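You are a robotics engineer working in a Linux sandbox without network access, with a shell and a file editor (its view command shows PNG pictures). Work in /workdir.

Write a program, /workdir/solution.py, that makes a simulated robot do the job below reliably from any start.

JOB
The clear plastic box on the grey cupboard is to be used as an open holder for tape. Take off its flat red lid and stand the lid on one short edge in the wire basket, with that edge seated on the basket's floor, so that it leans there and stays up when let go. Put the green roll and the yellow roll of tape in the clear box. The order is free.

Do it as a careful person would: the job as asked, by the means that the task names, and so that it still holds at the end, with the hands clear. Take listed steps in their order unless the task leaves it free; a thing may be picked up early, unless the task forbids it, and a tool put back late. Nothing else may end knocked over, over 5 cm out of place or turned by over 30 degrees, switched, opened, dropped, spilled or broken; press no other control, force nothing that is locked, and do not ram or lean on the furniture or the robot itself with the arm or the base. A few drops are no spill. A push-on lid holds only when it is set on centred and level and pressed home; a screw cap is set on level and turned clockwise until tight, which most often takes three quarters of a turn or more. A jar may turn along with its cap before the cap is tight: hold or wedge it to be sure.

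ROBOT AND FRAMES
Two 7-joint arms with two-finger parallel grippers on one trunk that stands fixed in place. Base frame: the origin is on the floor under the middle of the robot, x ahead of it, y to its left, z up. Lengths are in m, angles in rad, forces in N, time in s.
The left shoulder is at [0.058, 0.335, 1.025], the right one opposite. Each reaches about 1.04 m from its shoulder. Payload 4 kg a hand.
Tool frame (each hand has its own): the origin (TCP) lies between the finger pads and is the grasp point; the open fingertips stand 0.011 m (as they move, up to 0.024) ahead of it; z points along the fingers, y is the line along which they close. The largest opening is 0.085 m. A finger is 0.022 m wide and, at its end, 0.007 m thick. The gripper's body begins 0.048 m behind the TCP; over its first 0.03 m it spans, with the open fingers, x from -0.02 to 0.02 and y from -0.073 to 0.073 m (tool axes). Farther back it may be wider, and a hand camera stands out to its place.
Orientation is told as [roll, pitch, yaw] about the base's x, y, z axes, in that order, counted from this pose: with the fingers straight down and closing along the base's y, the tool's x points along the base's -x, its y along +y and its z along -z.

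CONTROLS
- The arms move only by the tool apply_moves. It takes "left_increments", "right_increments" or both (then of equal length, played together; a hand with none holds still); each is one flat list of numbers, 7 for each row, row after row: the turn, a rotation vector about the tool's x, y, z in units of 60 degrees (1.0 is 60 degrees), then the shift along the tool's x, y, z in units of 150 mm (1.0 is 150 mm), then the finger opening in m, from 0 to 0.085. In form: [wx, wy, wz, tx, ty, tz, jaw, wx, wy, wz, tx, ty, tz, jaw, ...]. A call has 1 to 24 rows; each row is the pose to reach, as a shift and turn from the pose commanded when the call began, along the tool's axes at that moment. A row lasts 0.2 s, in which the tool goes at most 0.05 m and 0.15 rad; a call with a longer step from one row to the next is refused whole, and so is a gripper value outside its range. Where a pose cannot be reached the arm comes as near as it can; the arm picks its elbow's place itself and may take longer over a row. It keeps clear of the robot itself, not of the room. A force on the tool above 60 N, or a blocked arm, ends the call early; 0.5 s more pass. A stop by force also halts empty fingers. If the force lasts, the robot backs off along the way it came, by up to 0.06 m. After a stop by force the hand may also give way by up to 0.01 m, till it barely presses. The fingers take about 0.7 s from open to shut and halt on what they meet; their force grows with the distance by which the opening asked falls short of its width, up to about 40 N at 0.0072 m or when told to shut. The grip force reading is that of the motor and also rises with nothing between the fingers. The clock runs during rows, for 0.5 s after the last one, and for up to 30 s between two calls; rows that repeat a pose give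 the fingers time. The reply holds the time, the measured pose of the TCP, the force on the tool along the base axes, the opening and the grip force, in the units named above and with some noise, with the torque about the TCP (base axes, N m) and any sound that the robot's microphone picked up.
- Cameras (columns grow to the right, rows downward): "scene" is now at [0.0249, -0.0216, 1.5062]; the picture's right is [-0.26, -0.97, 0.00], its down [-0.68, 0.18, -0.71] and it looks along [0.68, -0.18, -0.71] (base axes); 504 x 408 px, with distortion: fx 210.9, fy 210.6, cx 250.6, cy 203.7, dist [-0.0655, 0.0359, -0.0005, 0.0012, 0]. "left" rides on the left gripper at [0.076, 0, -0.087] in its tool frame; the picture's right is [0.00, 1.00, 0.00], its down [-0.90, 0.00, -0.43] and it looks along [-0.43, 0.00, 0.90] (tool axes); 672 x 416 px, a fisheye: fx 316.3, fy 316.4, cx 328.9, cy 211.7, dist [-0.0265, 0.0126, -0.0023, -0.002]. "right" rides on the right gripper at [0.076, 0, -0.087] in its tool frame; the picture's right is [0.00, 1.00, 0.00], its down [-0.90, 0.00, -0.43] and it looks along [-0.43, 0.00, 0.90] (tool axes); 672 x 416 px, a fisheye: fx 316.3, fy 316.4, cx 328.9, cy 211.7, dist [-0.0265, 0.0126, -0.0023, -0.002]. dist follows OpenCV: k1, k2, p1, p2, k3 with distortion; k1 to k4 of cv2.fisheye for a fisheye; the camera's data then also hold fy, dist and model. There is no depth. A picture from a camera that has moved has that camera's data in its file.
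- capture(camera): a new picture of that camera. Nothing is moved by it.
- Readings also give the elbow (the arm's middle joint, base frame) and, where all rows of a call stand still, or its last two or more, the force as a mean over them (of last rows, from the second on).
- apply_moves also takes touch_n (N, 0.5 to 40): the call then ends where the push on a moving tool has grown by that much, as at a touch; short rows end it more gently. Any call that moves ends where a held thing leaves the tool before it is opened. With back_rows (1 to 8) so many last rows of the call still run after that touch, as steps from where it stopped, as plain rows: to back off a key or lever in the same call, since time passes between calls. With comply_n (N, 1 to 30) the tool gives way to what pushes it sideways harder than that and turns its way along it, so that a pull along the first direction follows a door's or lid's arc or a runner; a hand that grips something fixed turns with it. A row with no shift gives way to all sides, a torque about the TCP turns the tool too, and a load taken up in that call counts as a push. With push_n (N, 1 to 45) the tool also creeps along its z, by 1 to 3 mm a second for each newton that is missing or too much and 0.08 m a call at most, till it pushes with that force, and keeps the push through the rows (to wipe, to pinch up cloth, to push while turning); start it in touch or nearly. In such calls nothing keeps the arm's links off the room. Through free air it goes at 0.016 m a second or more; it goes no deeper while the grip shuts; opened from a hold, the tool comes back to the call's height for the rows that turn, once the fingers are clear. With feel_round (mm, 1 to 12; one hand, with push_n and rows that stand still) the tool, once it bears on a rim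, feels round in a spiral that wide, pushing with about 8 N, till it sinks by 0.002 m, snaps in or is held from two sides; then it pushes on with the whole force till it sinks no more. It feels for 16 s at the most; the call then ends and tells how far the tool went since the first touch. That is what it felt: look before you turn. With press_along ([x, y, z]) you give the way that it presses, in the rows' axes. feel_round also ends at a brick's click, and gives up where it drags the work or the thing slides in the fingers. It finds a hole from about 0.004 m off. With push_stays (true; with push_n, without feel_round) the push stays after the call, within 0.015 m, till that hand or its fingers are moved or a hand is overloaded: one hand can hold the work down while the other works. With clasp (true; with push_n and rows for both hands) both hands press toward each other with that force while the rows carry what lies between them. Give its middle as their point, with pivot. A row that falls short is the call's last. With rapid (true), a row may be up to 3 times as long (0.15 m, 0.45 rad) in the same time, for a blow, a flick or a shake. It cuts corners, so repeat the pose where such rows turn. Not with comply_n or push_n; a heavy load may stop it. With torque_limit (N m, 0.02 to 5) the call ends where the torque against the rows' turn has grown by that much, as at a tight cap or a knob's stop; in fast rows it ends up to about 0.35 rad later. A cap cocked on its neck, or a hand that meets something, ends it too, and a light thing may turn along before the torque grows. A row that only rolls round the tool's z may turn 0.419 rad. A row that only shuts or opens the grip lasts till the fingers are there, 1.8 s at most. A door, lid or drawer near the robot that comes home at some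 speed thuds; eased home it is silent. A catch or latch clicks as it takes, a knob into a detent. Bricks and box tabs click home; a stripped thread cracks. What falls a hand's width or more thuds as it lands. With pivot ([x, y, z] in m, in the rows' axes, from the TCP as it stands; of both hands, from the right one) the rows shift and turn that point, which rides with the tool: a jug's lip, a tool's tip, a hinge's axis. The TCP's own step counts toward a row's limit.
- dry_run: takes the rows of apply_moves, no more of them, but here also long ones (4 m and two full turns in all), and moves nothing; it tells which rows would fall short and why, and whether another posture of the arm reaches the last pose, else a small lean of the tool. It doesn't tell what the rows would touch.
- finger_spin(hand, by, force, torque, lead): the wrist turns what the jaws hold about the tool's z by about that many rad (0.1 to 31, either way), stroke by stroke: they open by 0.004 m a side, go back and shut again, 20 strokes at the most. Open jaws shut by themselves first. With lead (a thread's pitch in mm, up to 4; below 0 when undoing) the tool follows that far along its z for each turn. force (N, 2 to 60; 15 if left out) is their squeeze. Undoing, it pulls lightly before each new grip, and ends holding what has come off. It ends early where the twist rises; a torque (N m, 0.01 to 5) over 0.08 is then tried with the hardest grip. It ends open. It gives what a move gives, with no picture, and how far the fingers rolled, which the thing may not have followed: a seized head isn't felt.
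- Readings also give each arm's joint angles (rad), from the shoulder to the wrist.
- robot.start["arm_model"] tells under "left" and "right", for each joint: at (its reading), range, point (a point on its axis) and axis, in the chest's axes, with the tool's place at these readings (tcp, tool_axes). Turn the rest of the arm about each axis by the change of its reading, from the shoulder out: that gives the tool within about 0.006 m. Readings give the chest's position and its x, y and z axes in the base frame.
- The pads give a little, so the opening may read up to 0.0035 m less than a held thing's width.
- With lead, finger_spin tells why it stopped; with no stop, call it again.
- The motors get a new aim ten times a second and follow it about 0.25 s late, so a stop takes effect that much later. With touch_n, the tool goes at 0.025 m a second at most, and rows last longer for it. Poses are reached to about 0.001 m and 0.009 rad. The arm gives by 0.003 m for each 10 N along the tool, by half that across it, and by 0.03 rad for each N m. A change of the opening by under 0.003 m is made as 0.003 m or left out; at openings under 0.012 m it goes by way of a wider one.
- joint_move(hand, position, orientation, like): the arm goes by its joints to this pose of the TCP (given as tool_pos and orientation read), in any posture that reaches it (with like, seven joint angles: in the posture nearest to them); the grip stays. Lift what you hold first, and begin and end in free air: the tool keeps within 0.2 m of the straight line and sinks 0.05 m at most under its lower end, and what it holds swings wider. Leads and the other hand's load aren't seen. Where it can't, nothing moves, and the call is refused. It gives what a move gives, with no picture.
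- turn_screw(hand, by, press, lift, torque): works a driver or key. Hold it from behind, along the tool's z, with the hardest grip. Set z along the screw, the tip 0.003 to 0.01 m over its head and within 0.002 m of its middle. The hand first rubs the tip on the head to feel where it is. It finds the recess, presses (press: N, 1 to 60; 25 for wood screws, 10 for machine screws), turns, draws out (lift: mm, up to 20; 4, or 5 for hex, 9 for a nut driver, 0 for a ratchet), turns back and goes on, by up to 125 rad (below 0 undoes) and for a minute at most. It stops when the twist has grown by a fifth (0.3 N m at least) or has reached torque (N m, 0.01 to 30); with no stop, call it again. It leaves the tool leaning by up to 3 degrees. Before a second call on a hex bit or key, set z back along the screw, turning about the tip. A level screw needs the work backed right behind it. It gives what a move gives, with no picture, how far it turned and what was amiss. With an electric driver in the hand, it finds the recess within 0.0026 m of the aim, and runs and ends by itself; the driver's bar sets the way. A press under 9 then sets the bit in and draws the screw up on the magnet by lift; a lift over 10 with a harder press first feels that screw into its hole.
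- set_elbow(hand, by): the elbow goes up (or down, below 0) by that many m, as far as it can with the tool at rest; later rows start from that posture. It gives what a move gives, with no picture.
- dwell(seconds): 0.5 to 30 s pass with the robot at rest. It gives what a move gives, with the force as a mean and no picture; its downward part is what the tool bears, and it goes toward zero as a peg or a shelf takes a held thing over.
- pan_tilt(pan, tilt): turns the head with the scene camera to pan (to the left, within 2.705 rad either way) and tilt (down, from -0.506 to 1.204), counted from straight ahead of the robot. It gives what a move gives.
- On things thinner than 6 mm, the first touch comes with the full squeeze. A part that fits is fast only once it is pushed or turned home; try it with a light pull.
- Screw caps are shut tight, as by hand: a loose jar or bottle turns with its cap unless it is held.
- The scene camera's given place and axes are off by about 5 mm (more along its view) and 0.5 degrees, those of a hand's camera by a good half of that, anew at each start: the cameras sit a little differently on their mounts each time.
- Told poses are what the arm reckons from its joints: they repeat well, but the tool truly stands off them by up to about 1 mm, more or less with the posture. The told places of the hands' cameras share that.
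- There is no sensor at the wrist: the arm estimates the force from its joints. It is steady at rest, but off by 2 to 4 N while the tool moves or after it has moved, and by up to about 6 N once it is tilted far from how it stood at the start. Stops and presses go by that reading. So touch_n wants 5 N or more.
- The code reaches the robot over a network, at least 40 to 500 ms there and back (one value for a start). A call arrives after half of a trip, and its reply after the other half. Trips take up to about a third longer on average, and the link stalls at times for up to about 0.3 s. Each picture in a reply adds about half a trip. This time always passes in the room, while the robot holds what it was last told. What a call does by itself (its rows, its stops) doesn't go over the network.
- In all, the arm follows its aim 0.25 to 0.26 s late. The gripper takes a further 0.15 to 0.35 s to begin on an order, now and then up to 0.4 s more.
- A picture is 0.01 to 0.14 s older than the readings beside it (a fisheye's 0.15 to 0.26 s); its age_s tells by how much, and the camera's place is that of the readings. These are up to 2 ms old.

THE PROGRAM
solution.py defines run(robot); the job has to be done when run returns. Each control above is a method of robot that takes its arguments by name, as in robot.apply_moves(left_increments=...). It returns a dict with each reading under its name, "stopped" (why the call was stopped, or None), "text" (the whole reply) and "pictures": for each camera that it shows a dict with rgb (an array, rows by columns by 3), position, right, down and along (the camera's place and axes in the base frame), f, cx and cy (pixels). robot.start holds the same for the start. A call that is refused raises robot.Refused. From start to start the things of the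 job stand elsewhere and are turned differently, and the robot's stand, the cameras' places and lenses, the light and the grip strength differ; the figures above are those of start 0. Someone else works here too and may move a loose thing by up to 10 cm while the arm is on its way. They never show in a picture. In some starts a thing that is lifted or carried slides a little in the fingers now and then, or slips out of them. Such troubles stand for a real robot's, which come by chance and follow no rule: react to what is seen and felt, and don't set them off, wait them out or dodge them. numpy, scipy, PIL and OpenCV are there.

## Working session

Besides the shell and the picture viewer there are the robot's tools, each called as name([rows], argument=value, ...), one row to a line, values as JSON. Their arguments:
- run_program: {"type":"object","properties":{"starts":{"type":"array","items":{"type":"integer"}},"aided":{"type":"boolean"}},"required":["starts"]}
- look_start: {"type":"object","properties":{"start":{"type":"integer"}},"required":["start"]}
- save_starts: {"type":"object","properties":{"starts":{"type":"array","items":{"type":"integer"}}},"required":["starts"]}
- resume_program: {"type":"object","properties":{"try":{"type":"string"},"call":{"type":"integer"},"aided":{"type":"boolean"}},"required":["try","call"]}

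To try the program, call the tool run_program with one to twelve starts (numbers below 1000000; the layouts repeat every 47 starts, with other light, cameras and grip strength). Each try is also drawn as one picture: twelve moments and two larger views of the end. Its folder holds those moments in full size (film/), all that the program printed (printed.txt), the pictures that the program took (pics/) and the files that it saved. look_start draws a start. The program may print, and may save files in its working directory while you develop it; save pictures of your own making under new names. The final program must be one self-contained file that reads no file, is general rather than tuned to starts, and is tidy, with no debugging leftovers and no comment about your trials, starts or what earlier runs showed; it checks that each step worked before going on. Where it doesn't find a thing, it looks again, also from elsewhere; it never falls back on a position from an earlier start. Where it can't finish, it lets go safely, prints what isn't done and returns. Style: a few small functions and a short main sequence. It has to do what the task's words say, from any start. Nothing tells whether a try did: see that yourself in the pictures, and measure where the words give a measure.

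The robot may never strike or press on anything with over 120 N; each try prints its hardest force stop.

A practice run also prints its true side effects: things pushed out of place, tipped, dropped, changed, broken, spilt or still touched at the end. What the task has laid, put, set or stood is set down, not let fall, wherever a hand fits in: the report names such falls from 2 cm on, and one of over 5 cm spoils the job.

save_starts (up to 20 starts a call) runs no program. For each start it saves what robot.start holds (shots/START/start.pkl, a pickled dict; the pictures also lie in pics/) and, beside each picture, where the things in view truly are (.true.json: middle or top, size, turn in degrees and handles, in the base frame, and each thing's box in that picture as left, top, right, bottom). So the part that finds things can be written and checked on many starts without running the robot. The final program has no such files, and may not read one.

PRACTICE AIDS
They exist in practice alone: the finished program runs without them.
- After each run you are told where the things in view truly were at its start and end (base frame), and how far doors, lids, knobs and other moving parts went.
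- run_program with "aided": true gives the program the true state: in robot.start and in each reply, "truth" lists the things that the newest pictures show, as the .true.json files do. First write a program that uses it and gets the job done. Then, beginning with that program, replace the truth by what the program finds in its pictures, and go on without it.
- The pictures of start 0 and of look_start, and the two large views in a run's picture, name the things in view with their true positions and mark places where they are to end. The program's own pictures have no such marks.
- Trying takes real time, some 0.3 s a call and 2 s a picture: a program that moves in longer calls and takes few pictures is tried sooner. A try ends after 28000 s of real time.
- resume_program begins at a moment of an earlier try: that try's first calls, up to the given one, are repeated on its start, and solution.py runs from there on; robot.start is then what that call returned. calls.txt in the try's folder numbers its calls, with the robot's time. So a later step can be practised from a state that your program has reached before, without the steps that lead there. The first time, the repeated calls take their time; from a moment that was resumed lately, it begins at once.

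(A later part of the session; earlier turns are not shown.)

View /workdir/sheet0.png

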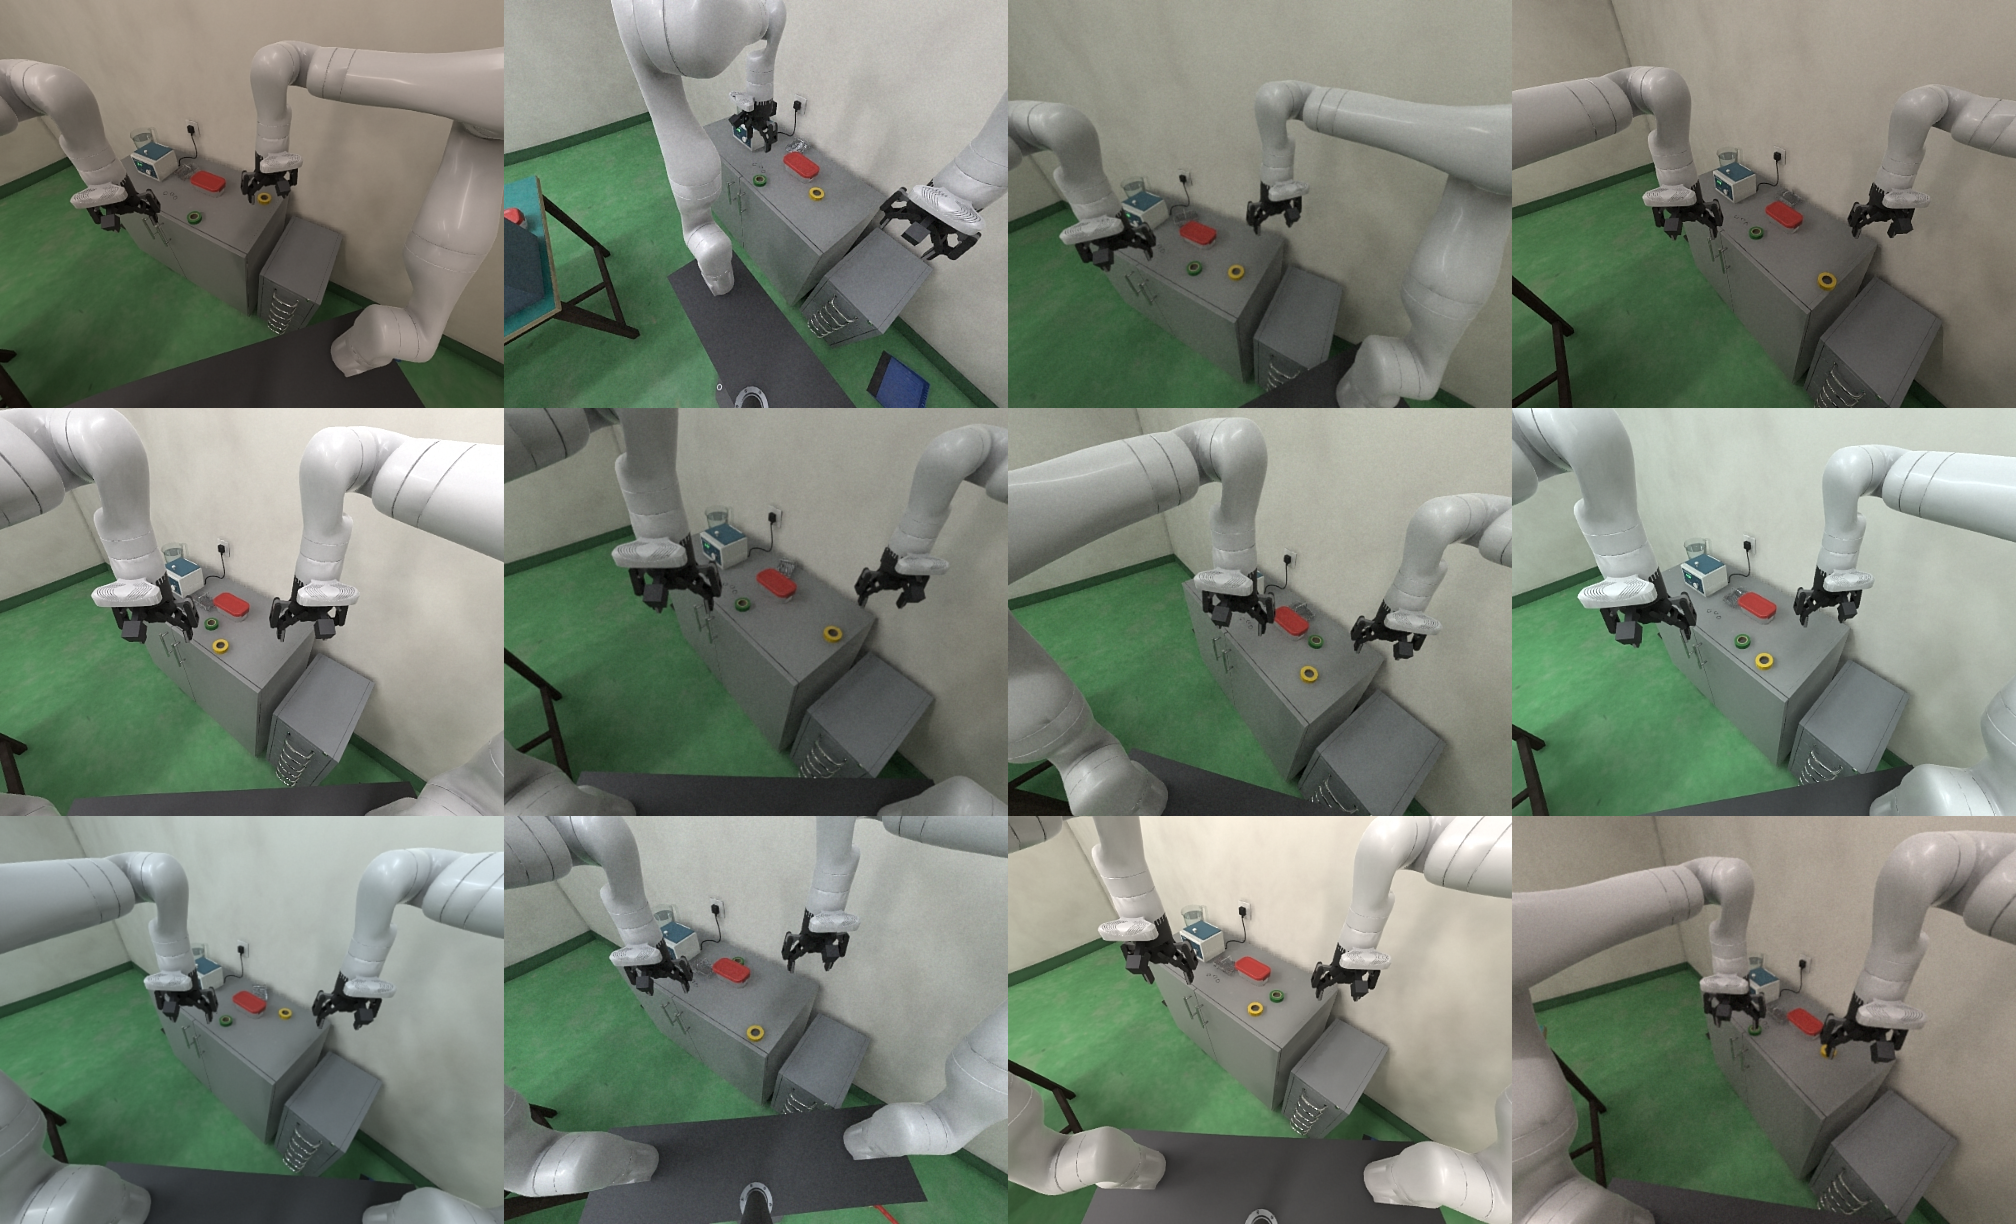

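```bash
mkdir -p /workdir/dev; cd /workdir; cat > dev/lib0.py <<'E'
import numpy as np, cv2, pickle
from scipy.spatial.transform import Rotation as Rot
R0=np.diag([-1.,1.,-1.])
UP=np.array([0,0,1.])
def unit(v):
    v=np.asarray(v,float); return v/np.linalg.norm(v)
def pose_of(r,h):
    return np.array(r[h+'_tool_pos']), Rot.from_euler('xyz',r[h+'_orientation']).as_matrix()@R0
def frame(z,x):
    z=unit(z); x=unit(np.asarray(x,float)-z*(np.asarray(x,float)@z)); return np.column_stack([x,np.cross(z,x),z])
def rpy(R): return Rot.from_matrix(R@R0).as_euler('xyz').tolist()
def hdir(a): return np.array([np.cos(a),np.sin(a),0.])
CAM_P=np.array([0.076,0,-0.087]); CAM_Z=unit([-0.43,0,0.90])
class Bot:
    def __init__(s,robot):
        s.robot=robot; s.r=robot.start; s.jaw={h:min(0.085,s.r[h+'_grip_width']) for h in('left','right')}
        s.cmd={h:pose_of(s.r,h) for h in('left','right')}
    def pose(s,h): return pose_of(s.r,h)
    def rows(s,h,p,R,jaw,v=0.045,w=0.14):
        p0,Ra=s.cmd[h]
        d=Ra.T@(p-p0); rv=Rot.from_matrix(Ra.T@R).as_rotvec()
        n=max(1,int(np.ceil(max(np.linalg.norm(d)/v,np.linalg.norm(rv)/w))))
        return d,rv,n
    def move(s,h,p=None,R=None,jaw=None,v=0.045,w=0.14,hold=0,**kw):
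        p=s.cmd[h][0] if p is None else np.array(p,float); R=s.cmd[h][1] if R is None else R
        if jaw is not None: s.jaw[h]=jaw
        while True:
            d,rv,n=s.rows(h,p,R,s.jaw[h],v,w)
            m=min(n,24-hold); rows=[]
            for i in list(range(1,m+1))+[m]*hold:
                rows+=list(rv*i/n/(np.pi/3))+list(d*i/n/0.15)+[s.jaw[h]]
            s.r=s.robot.apply_moves(**{h+'_increments':[float(x) for x in rows]},**kw)
            p0,Ra=s.cmd[h]
            s.cmd[h]=(p0+Ra@d*m/n,Ra@Rot.from_rotvec(rv*m/n).as_matrix())
            pm,Rm=s.pose(h)
            err=np.linalg.norm(pm-s.cmd[h][0]); ae=np.linalg.norm(Rot.from_matrix(Rm.T@s.cmd[h][1]).as_rotvec())
            print(f"move {h} t={s.r['t']} p={pm.round(4)} err={err:.4f} ae={ae:.3f} F={s.r[h+'_wrist_force']} T={s.r[h+'_ft_torque']} w={s.r[h+'_grip_width']} gf={s.r[h+'_gripper_force']} stop={s.r['stopped']} q={s.r[h+'_joint angles']}")
            if s.r['stopped'] or err>0.008 or ae>0.08:
                print('   TEXT',s.r['text'][:400].replace('\n',' | '))
                s.cmd[h]=(pm,Rm); return False
            if m==n: return True
    def jmove(s,h,p,R,like=None):
        kw={} if like is None else {'like':[float(x) for x in like]}
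        s.r=s.robot.joint_move(hand=h,position=[float(x) for x in p],orientation=rpy(R),**kw)
        s.cmd[h]=s.pose(h)
        print(f"jmove {h} t={s.r['t']} p={s.cmd[h][0].round(4)} stop={s.r['stopped']} q={s.r[h+'_joint angles']}")
    def snap(s,c):
        r=s.robot.capture(camera=c); return r['pictures'][c]
def look_pose(target,cam_dir,dist,up_hint):
    """tool pose whose camera looks along cam_dir at target, tool x toward up_hint"""
    c=frame(cam_dir,up_hint)
    a=np.arctan2(0.43,0.90)
    R=c@Rot.from_rotvec([0,a,0]).as_matrix()
    return np.array(target)-unit(cam_dir)*dist-R@CAM_P,R
E
cat > dev/e1.py <<'E'
def run(robot):
    b=Bot(robot)
    T={t['name']:t for t in robot.start['truth']}
    print(robot.start['truth'])
    c=np.array(T['lid']['centre']); a=np.radians(T['lid']['yaw']); u=hdir(a); n=hdir(a-np.pi/2)
    bk=np.array(T['wire basket']['centre'])
    p,R=b.pose('right')
    b.move('left',b.pose('left')[0]+[-0.05,0.25,0.05])
    print(b.r['text'], list(b.r['pictures']))
    b.move('right',p,Rot.from_rotvec([0,0,-1.5]).as_matrix()@R)
    f=unit([c[0]-0.058,c[1]+0.335,0])
    p,R=look_pose(c,unit(-UP+0.15*f),0.26,f)
    b.move('right',p,R); b.snap('right')
    p,R=look_pose(c,unit(-UP+0.8*u),0.2,UP)
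    b.move('right',p,R); b.snap('right')
    p,R=look_pose(c-0.07*u,unit(-UP*0.7+u),0.17,UP)
    b.move('right',p,R); b.snap('right'); b.snap('scene')
    p,R=look_pose(c,unit(-UP+0.5*f),0.26,f)
    b.move('right',p,R)
    p,R=look_pose(bk,unit(-UP+0.5*f),0.22,f)
    b.move('right',p,R); b.snap('right')
E
cat dev/lib0.py dev/e1.py > solution.py
```

```text
(no output)
```

run_program(starts=[0], aided=true)

```text
start 0: the program ran to its end; ended at 17 s after 12 calls; force stops 0; side effects: none; picture: runs/003_start0/film.png
truly, at the start (base frame, m): store box middle [0.849, -0.03, 0.83], turned 45.0 degrees; lid middle [0.849, -0.03, 0.859], turned 45.0 degrees; wire basket middle [1.012, 0.067, 0.83], turned 124.0 degrees; insulating tape middle [0.673, 0.058, 0.809], turned -8.0 degrees; insulating tape middle [0.707, -0.272, 0.809], turned -174.0 degrees
truly, at the end (base frame, m): store box middle [0.849, -0.03, 0.83], turned 45.0 degrees; lid middle [0.849, -0.03, 0.859], turned 45.0 degrees; wire basket middle [1.012, 0.067, 0.83], turned 124.0 degrees; insulating tape middle [0.673, 0.058, 0.809], turned -8.0 degrees; insulating tape middle [0.707, -0.272, 0.809], turned -174.0 degrees; buffed ring middle [0.837, 0.14, 0.801], turned 155.0 degrees; buffed ring middle [0.884, 0.189, 0.801], turned -45.0 degrees; ultrasonic cleaner cord middle [1.153, 0.054, 0.836]; cleaner timer dial middle [1.0, 0.257, 0.862], turned to 0.0 degrees (shut 0.0, open 150.0); ultrasonic cleaner plug middle [1.173, 0.002, 0.98], turned -135.0 degrees; cleaner lid middle [1.094, 0.221, 0.926], turned to -0.0 degrees (shut 0.0, open 105.0); ultrasonic cleaner middle [1.088, 0.227, 0.861], turned -135.0 degrees; plastic jug middle [1.31, 0.288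, 0.872], turned -45.0 degrees
truly, parts that move: cleaner timer dial turns from 0 (shut) to 150 (open) degrees: 0 at the start, 0 to 0 on the way, 0 at the end; cleaner lid turns from 0 (shut) to 105 (open) degrees: -0 at the start, -0 to -0 on the way, -0 at the end
 0.06], 'yaw': 124.0, 'tilt': 0, 'foot_top_z': [0.8, 0.86]}, {'name': 'insulating tape', 'centre': [0.673, 0.058, 0.809], 'size': [0.062, 0.062, 0.019], 'yaw': -8.0, 'tilt': 0, 'foot_top_z': [0.8, 0.819]}, {'name': 'insulating tape', 'centre': [0.707, -0.272, 0.809], 'size': [0.062, 0.062, 0.019], 'yaw': -174.0, 'tilt': 0, 'foot_top_z': [0.8, 0.819]}]
move left t=2.1 p=[0.3778 0.4207 1.1473] err=0.0002 ae=0.006 F=[-0.1, -0.4, -1.3] T=[-0.01, -0.15, -0.14] w=0.0853 gf=0.1 stop=None q=[-1.438, 0.311, -1.546, 1.471, 0.309, 1.653, 3.061]
t: 2.1
left_tool_pos: [0.3778, 0.4207, 1.1473]
left_orientation: [-0.004, -0.006, 0.0]
left_wrist_force: [-0.1, -0.4, -1.3]
left_ft_torque: [-0.01, -0.15, -0.14]
left_grip_width: 0.0853
left_gripper_force: 0.1
left_joint angles: [-1.438, 0.311, -1.546, 1.471, 0.309, 1.653, 3.061]
left_elbow: [0.0651, 0.4529, 1.4271]
right_tool_pos: [0.4227, -0.1801, 1.1061]
right_orientation: [0.002, 0.002, 0.003]
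right_wrist_force: [-0.9, 1.2, 0.3]
right_ft_torque: [-0.24, -0.19, -0.1]
right_grip_width: 0.0853
right_gripper_force: 0.1
right_joint angles: [-0.417, 0.4, -1.21, 1.426, 0.37, 1.567, 2.379]
right_elbow: [0.2008, -0.4029, 1.4152]
left joints allow a turn about the tool's z of: [0.698, -6.283]
chest position: [-0.0, -0.0, 1.025]
chest axes: [[1.0, 0.0, 0.0], [0.0, 1.0, 0.0], [0.0, 0.0, 1.0]]
head pan, tilt: [-0.26, 0.787] []
move right t=4.9 p=[ 0.4227 -0.1798  1.1071] err=0.0009 ae=0.005 F=[0.2, 0.3, -0.1] T=[-0.15, -0.1, -0.09] w=0.0853 gf=0.0 stop=None q=[-0.215, 0.278, -0.819, 1.429, 0.201, 1.522, 1.051]
move right t=7.5 p=[ 0.7993 -0.0486  1.0014] err=0.0006 ae=0.004 F=[-0.3, -2.9, 1.0] T=[0.25, -0.07, 0.03] w=0.0853 gf=0.2 stop=None q=[0.232, 0.848, -0.325, 0.906, 0.333, 0.833, -0.157]
move right t=10.1 p=[ 0.7923 -0.0859  0.908 ] err=0.0011 ae=0.004 F=[-3.6, -1.1, 0.8] T=[-0.13, -0.38, -0.14] w=0.0853 gf=0.0 stop=None q=[-0.389, 1.15, -0.927, 1.496, 0.798, -0.091, 0.213]
move right t=11.4 p=[ 0.7529 -0.1253  0.8673] err=0.0008 ae=0.006 F=[-2.8, -1.8, -0.2] T=[0.02, -0.19, -0.13] w=0.0853 gf=0.0 stop=None q=[-0.553, 1.382, -0.902, 1.691, 0.969, -0.557, 0.358]
move right t=14.3 p=[ 0.7615 -0.0649  0.9774] err=0.0013 ae=0.005 F=[-1.3, -2.3, -1.6] T=[0.23, -0.45, 0.05] w=0.0853 gf=0.1 stop=None q=[0.332, 0.656, -0.033, 1.571, -0.026, 0.003, 0.049]
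move right t=16.8 p=[0.9409 0.0393 0.9143] err=0.0010 ae=0.006 F=[-2.0, -3.0, -1.8] T=[0.23, -0.53, 0.03] w=0.0853 gf=0.2 stop=None q=[0.419, 1.255, 0.073, 0.478, -0.052, 0.497, -0.024]
```

```bash
cd /workdir; ls runs/003_start0 runs/003_start0/*/; cat runs/003_start0/calls.txt | cut -c1-200; cat > dev/mont.py <<'E'
import sys
from PIL import Image
def mont(files,out,cols=2,scale=1):
    ims=[Image.open(f).convert('RGB') for f in files]
    w=max(i.width for i in ims); h=max(i.height for i in ims)
    w2,h2=int(w*scale),int(h*scale)
    rows=(len(ims)+cols-1)//cols
    M=Image.new('RGB',(w2*cols,h2*rows))
    for k,i in enumerate(ims): M.paste(i.resize((int(i.width*scale),int(i.height*scale)),Image.LANCZOS),((k%cols)*w2,(k//cols)*h2))
    M.save(out)
if __name__=='__main__':
    mont(sys.argv[4:],sys.argv[1],int(sys.argv[2]),float(sys.argv[3]))
E
python3 dev/mont.py m.png 2 1.5 $(ls runs/003_start0/pics/*right.png | tail -4)
```

```text
runs/003_start0:
calls.txt
film
film.png
pics
printed.txt
solution.py

runs/003_start0/film/:
00_0s.png
01_0s.png
02_7s.png
03_7s.png
04_7s.png
05_12s.png
06_12s.png
07_17s.png
08_17s.png
09_17s.png
10_17s.png
11_17s.png

runs/003_start0/pics/:
000_left.json
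000_left.png
000_right.json
000_right.png
000_scene.json
000_scene.png
005_right.json
005_right.png
007_right.json
007_right.png
009_right.json
009_right.png
010_scene.json
010_scene.png
014_right.json
014_right.png
1 2.1 s apply_moves
2 4.9 s apply_moves
3 7.5 s apply_moves
4 7.6 s capture
5 10.1 s apply_moves
6 10.2 s capture
7 11.4 s apply_moves
8 11.5 s capture
9 11.6 s capture
10 14.3 s apply_moves
11 16.8 s apply_moves
12 16.9 s capture
```

View /workdir/m.png

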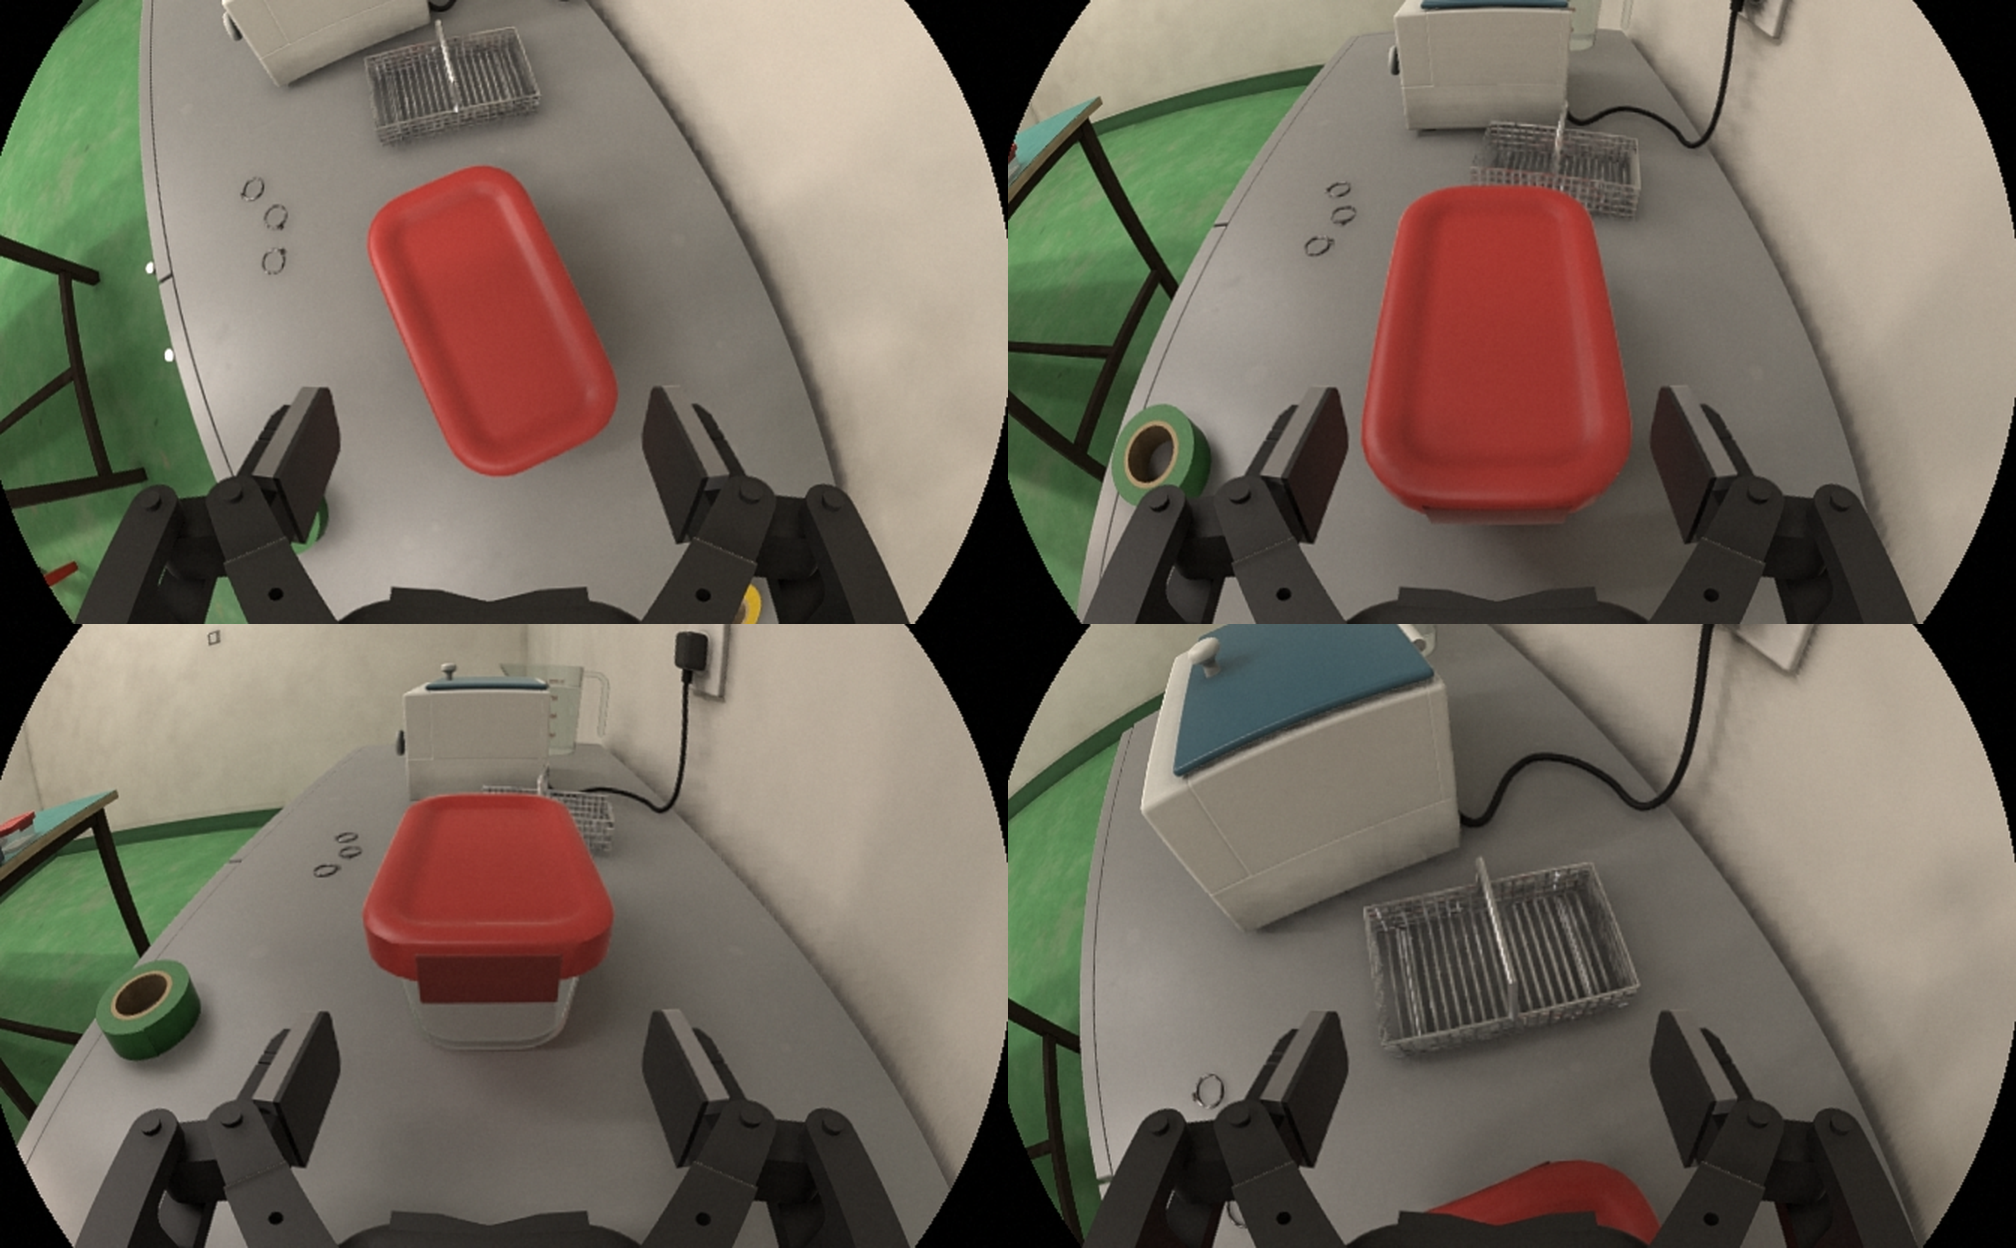

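View /workdir/runs/003_start0/film.png

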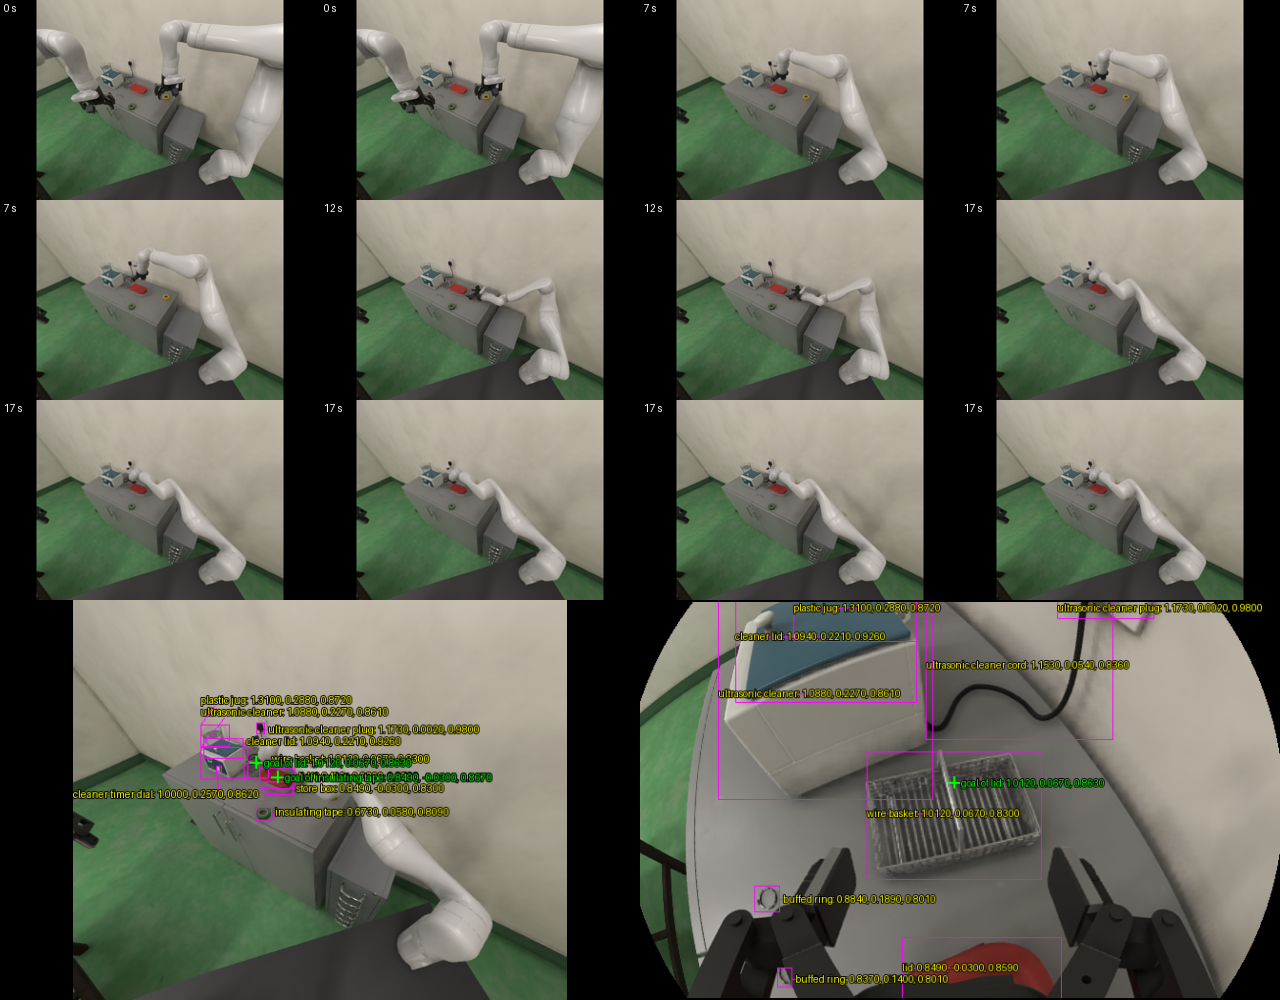

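```bash
cd /workdir; cat > dev/e2.py <<'E'
def run(robot):
    b=Bot(robot)
    T={t['name']:t for t in robot.start['truth']}
    c=np.array(T['lid']['centre']); a=np.radians(T['lid']['yaw']); u=hdir(a); n=hdir(a-np.pi/2)
    bk=np.array(T['wire basket']['centre']); ba=np.radians(T['wire basket']['yaw']); bu=hdir(ba); bn=hdir(ba+np.pi/2)
    if bu@n<0: bu=-bu
    if bn@u<0: bn=-bn
    h='right'
    p,R=b.pose(h)
    b.move('left',b.pose('left')[0]+[-0.05,0.25,0.05])
    b.move(h,p+[0,0,0.05],Rot.from_rotvec([0,0,-1.5]).as_matrix()@R)
    f=unit([bk[0]-0.058,bk[1]+0.335,0])
    for tgt,d,dist,up in [(bk,-UP,0.25,f),(bk,-UP,0.17,f),(bk,unit(-UP+bu),0.17,UP),(bk,unit(-UP*0.45+bu),0.16,UP),
                     (bk,unit(-UP*0.45+bu+0.5*bn),0.16,UP)]:
        p,R=look_pose(tgt,unit(d),dist,up)
        b.move(h,p,R); b.snap(h)
    b.move(h,b.cmd[h][0]+[0,0,0.08])
    for tgt,d,dist,up in [(c-0.06*u,unit(-UP*0.9+n),0.2,UP),(c-0.06*u,unit(-UP*0.35+n+0.2*u),0.17,UP)]:
        p,R=look_pose(tgt,unit(d),dist,up)
        b.move(h,p,R); b.snap(h)
E
cat dev/lib0.py dev/e2.py > solution.py
```

```text
(no output)
```

run_program(starts=[27], aided=true)

```text
start 27: the program ran to its end; ended at 21 s after 17 calls; force stops 0; side effects: none; picture: runs/004_start27/film.png
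truly, at the start (base frame, m): store box middle [0.789, 0.114, 0.83], turned 51.0 degrees; lid middle [0.789, 0.114, 0.859], turned 51.0 degrees; wire basket middle [0.701, 0.223, 0.83], turned 119.0 degrees; insulating tape middle [0.77, 0.393, 0.809], turned -53.0 degrees; insulating tape middle [0.686, -0.07, 0.809], turned 34.0 degrees
truly, at the end (base frame, m): store box middle [0.789, 0.114, 0.83], turned 51.0 degrees; lid middle [0.789, 0.114, 0.859], turned 51.0 degrees; wire basket middle [0.701, 0.223, 0.83], turned 119.0 degrees; insulating tape middle [0.77, 0.393, 0.809], turned -53.0 degrees; insulating tape middle [0.686, -0.07, 0.809], turned 34.0 degrees; buffed ring middle [0.76, 0.281, 0.801], turned 161.0 degrees; buffed ring middle [0.79, 0.3, 0.801], turned 61.0 degrees; buffed ring middle [0.801, 0.335, 0.801], turned -39.0 degrees; cleaner timer dial middle [0.91, 0.414, 0.862], turned to 0.0 degrees (shut 0.0, open 150.0); ultrasonic cleaner cord middle [1.083, 0.228, 0.836]; ultrasonic cleaner middle [1.0, 0.393, 0.861], turned -129.0 degrees; cleaner lid middle [1.007, 0.388, 0.926], turned to -0.0 degrees (shut 0.0, open 105.0); ultrasonic cleaner plug middle [1.108, 0.178, 0.98], turned -129.0 degrees
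truly, parts that move: cleaner timer dial turns from 0 (shut) to 150 (open) degrees: 0 at the start, 0 to 0 on the way, 0 at the end; cleaner lid turns from 0 (shut) to 105 (open) degrees: -0 at the start, -0 to -0 on the way, -0 at the end; cleaner start key slides from 0 (shut) to 2 (open) mm: -0 at the start, -0 to -0 on the way, -0 at the end; right low cupboard door turns from 0 (shut) to 108 (open) degrees: 0 at the start, 0 to 0 on the way, 0 at the end
_orientation: [0.258, 0.779, -3.019] | ri
move right t=14.4 p=[0.6696 0.2361 0.8639] err=0.0508 ae=0.830 F=[1.3, -0.4, 1.4] T=[0.3, -0.03, -0.13] w=0.0851 gf=0.1 stop=None q=[1.058, 1.511, 0.721, 0.047, 0.19, 1.374, -1.161]
   TEXT t: 14.4 | left_tool_pos: [0.4035, 0.5487, 1.1427] | left_orientation: [0.0, -0.002, -0.003] | left_wrist_force: [-1.1, 0.7, 0.6] | left_ft_torque: [-0.3, -0.39, 0.06] | left_grip_width: 0.0851 | left_gripper_force: 0.2 | left_joint angles: [-1.349, 0.661, -1.644, 1.267, 0.693, 1.852, 3.058] | left_elbow: [0.1039, 0.5799, 1.3611] | right_tool_pos: [0.6696, 0.2361, 0.8639] | right_orientation: [0.297, 0.895, -3.047] | ri
move right t=17.2 p=[0.6681 0.2343 0.9233] err=0.0207 ae=0.009 F=[-0.6, -0.6, 0.5] T=[0.19, -0.12, -0.04] w=0.0851 gf=0.0 stop=None q=[1.058, 1.436, 0.841, 0.033, 0.065, 1.426, -1.094]
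   TEXT t: 17.2 | left_tool_pos: [0.4036, 0.5487, 1.1427] | left_orientation: [0.0, -0.002, -0.003] | left_wrist_force: [-1.1, 0.6, 0.7] | left_ft_torque: [-0.3, -0.39, 0.06] | left_grip_width: 0.0851 | left_gripper_force: 0.1 | left_joint angles: [-1.349, 0.661, -1.644, 1.267, 0.693, 1.852, 3.058] | left_elbow: [0.1039, 0.5799, 1.3611] | right_tool_pos: [0.6681, 0.2343, 0.9233] | right_orientation: [0.297, 0.902, -3.042] | ri
move right t=19.0 p=[0.6786 0.1537 0.9044] err=0.0334 ae=0.197 F=[-1.3, -0.1, 0.3] T=[0.23, -0.11, 0.14] w=0.0851 gf=0.1 stop=None q=[1.059, 1.552, 1.082, 0.038, 0.103, 1.573, -1.501]
   TEXT t: 19.0 | left_tool_pos: [0.4035, 0.5487, 1.1427] | left_orientation: [0.0, -0.002, -0.003] | left_wrist_force: [-0.9, 0.6, 0.4] | left_ft_torque: [-0.25, -0.38, 0.13] | left_grip_width: 0.0851 | left_gripper_force: 0.0 | left_joint angles: [-1.349, 0.661, -1.644, 1.267, 0.693, 1.852, 3.058] | left_elbow: [0.1039, 0.5799, 1.3611] | right_tool_pos: [0.6786, 0.1537, 0.9044] | right_orientation: [0.173, 1.178, 2.781] | ri
move right t=21.0 p=[0.6903 0.106  0.8602] err=0.0144 ae=0.050 F=[-4.8, 5.4, 15.6] T=[1.11, 1.87, -0.43] w=0.0851 gf=0.1 stop=None q=[1.281, 1.756, 1.29, 0.595, 0.323, 1.211, -1.937]
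   TEXT t: 21.0 | left_tool_pos: [0.4032, 0.5487, 1.1428] | left_orientation: [0.0, -0.002, -0.003] | left_wrist_force: [-0.6, 0.2, 0.9] | left_ft_torque: [-0.17, -0.26, 0.21] | left_grip_width: 0.0851 | left_gripper_force: 0.0 | left_joint angles: [-1.349, 0.661, -1.644, 1.267, 0.693, 1.852, 3.058] | left_elbow: [0.1039, 0.5799, 1.3611] | right_tool_pos: [0.6903, 0.106, 0.8602] | right_orientation: [-3.018, 1.504, -0.363] | r
```

```bash
cd /workdir; python3 dev/mont.py m.png 3 1 $(ls runs/004_start27/pics/*right.png | tail -7)
```

```text
(no output)
```

View /workdir/m.png

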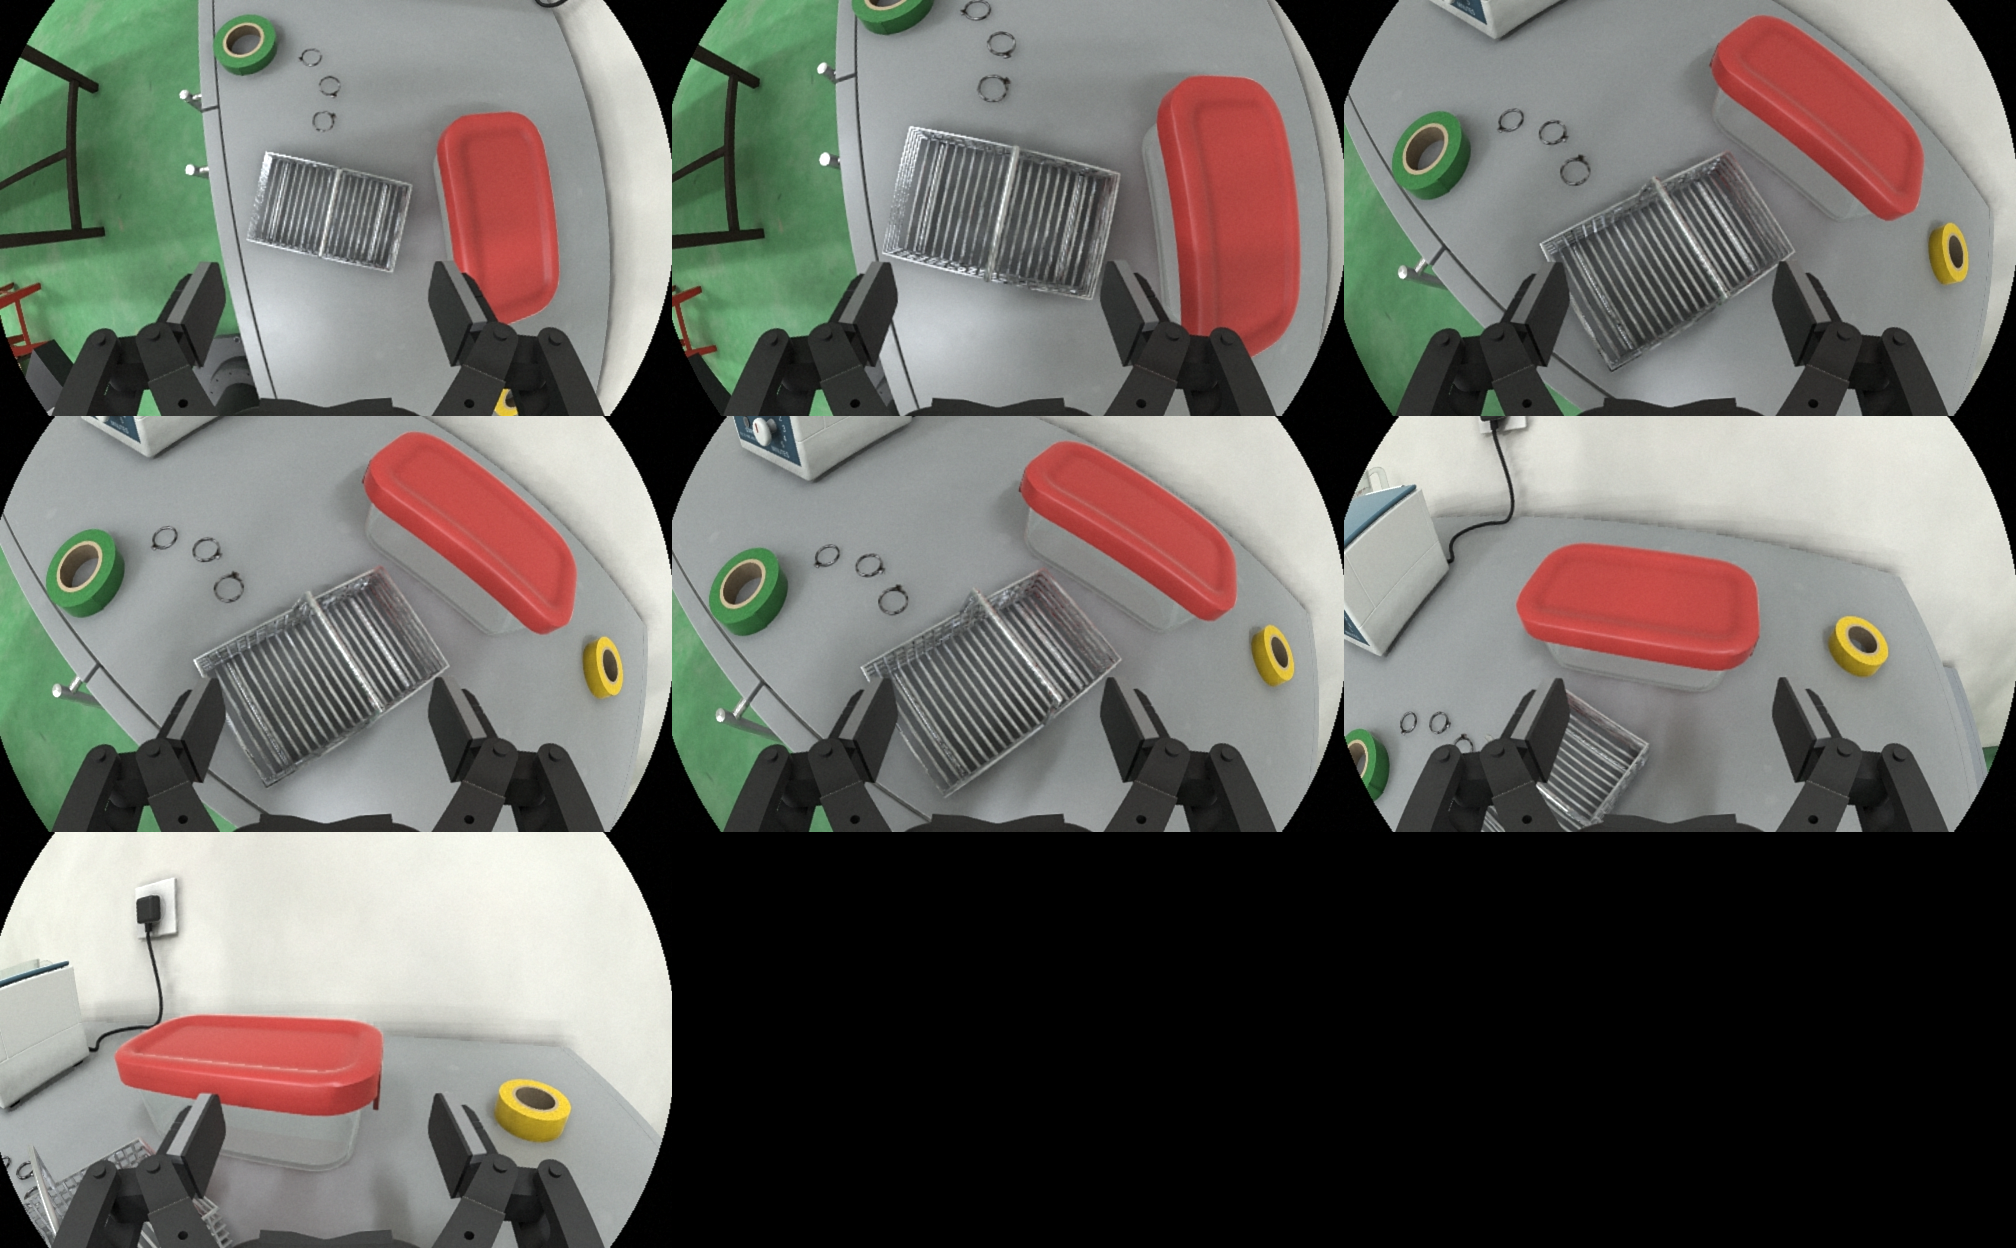

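```bash
cd /workdir; cat > dev/cam.py <<'E'
import numpy as np, json, cv2
from PIL import Image
def load(path):
    d=json.load(open(path.replace('.png','.json')))
    for k in('position','right','down','along','dist'): d[k]=np.array(d[k],float)
    d['rgb']=np.array(Image.open(path).convert('RGB')); return d
def project(c,P):
    P=np.asarray(P,float); Q=(P-c['position'])@np.column_stack([c['right'],c['down'],c['along']])
    x,y,z=Q[...,0],Q[...,1],Q[...,2]; k=c['dist']
    if c['model']=='fisheye':
        r=np.hypot(x,y)+1e-12; t=np.arctan2(r,z); s=t*(1+k[0]*t**2+k[1]*t**4+k[2]*t**6+k[3]*t**8)/r
        a,b=x*s,y*s
    else:
        x=x/z;y=y/z;r2=x*x+y*y;s=1+k[0]*r2+k[1]*r2**2+k[4]*r2**3
        a=x*s+2*k[2]*x*y+k[3]*(r2+2*x*x); b=y*s+k[2]*(r2+2*y*y)+2*k[3]*x*y
    return np.stack([c['f']*a+c['cx'],c['fy']*b+c['cy']],-1)
def rays(c,uv):
    uv=np.asarray(uv,float).reshape(-1,2); a=(uv[:,0]-c['cx'])/c['f']; b=(uv[:,1]-c['cy'])/c['fy']; k=c['dist']
    if c['model']=='fisheye':
        td=np.hypot(a,b)+1e-12; t=td.copy()
        for _ in range(8): t=td/(1+k[0]*t**2+k[1]*t**4+k[2]*t**6+k[3]*t**8)
        d=np.stack([a/td*np.sin(t),b/td*np.sin(t),np.cos(t)],-1)
    else:
        K=np.array([[c['f'],0,c['cx']],[0,c['fy'],c['cy']],[0,0,1]])
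        q=cv2.undistortPoints(uv.reshape(-1,1,2),K,k).reshape(-1,2); d=np.column_stack([q,np.ones(len(q))]); d/=np.linalg.norm(d,axis=1)[:,None]
    return d@np.array([c['right'],c['down'],c['along']])
def ortho(c,o,ex,ey,w,h,res):
    xs=np.arange(-w/2,w/2,res); ys=np.arange(h/2,-h/2,-res)
    P=np.array(o)+xs[None,:,None]*np.array(ex)+ys[:,None,None]*np.array(ey)
    uv=project(c,P).astype(np.float32)
    return cv2.remap(c['rgb'],uv[...,0],uv[...,1],cv2.INTER_CUBIC)
def grid(im,w,h,res,step=0.01):
    im=im.copy()
    for x in np.arange(-int(w/2/step),int(w/2/step)+1)*step:
        i=int(round((x+w/2)/res)); cv2.line(im,(i,0),(i,8),(255,255,0),1); cv2.putText(im,f'{x*1000:.0f}',(i-8,20),0,0.33,(255,255,0))
    for y in np.arange(-int(h/2/step),int(h/2/step)+1)*step:
        j=int(round((h/2-y)/res)); cv2.line(im,(0,j),(8,j),(255,255,0),1); cv2.putText(im,f'{y*1000:.0f}',(10,j+4),0,0.33,(255,255,0))
        for x in np.arange(-int(w/2/step),int(w/2/step)+1)*step:
            cv2.circle(im,(int(round((x+w/2)/res)),j),1,(0,255,255),-1)
    return im
def hdir(a): return np.array([np.cos(a),np.sin(a),0.])
E
cd dev; python3 - <<'E'
from cam import *
import glob
fs=sorted(glob.glob('../runs/004_start27/pics/*right.png'))[1:]
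print(fs)
cs=[load(f) for f in fs]
a=np.radians(119); u=hdir(a); n=hdir(a+np.pi/2); Z=np.array([0,0,1.])
o=np.array([0.701,0.223,0.0])
r=0.00025
ims=[]
for c,z in[(cs[1],0.83),(cs[3],0.83),(cs[1],0.805),(cs[3],0.805)]:
    ims.append(grid(ortho(c,o+z*Z,u,n,0.16,0.11,r),0.16,0.11,r))
ims.append(grid(ortho(cs[3],o+0.83*Z,n,Z,0.16,0.11,r),0.16,0.11,r))
ims.append(grid(ortho(cs[6],o+0.83*Z,n,Z,0.16,0.11,r),0.16,0.11,r))
Image.fromarray(np.vstack([np.hstack(ims[i:i+2]) for i in(0,2,4)])).save('../m.png')
E
```

```text
['../runs/004_start27/pics/005_right.png', '../runs/004_start27/pics/007_right.png', '../runs/004_start27/pics/010_right.png', '../runs/004_start27/pics/012_right.png', '../runs/004_start27/pics/014_right.png', '../runs/004_start27/pics/018_right.png', '../runs/004_start27/pics/020_right.png']
```

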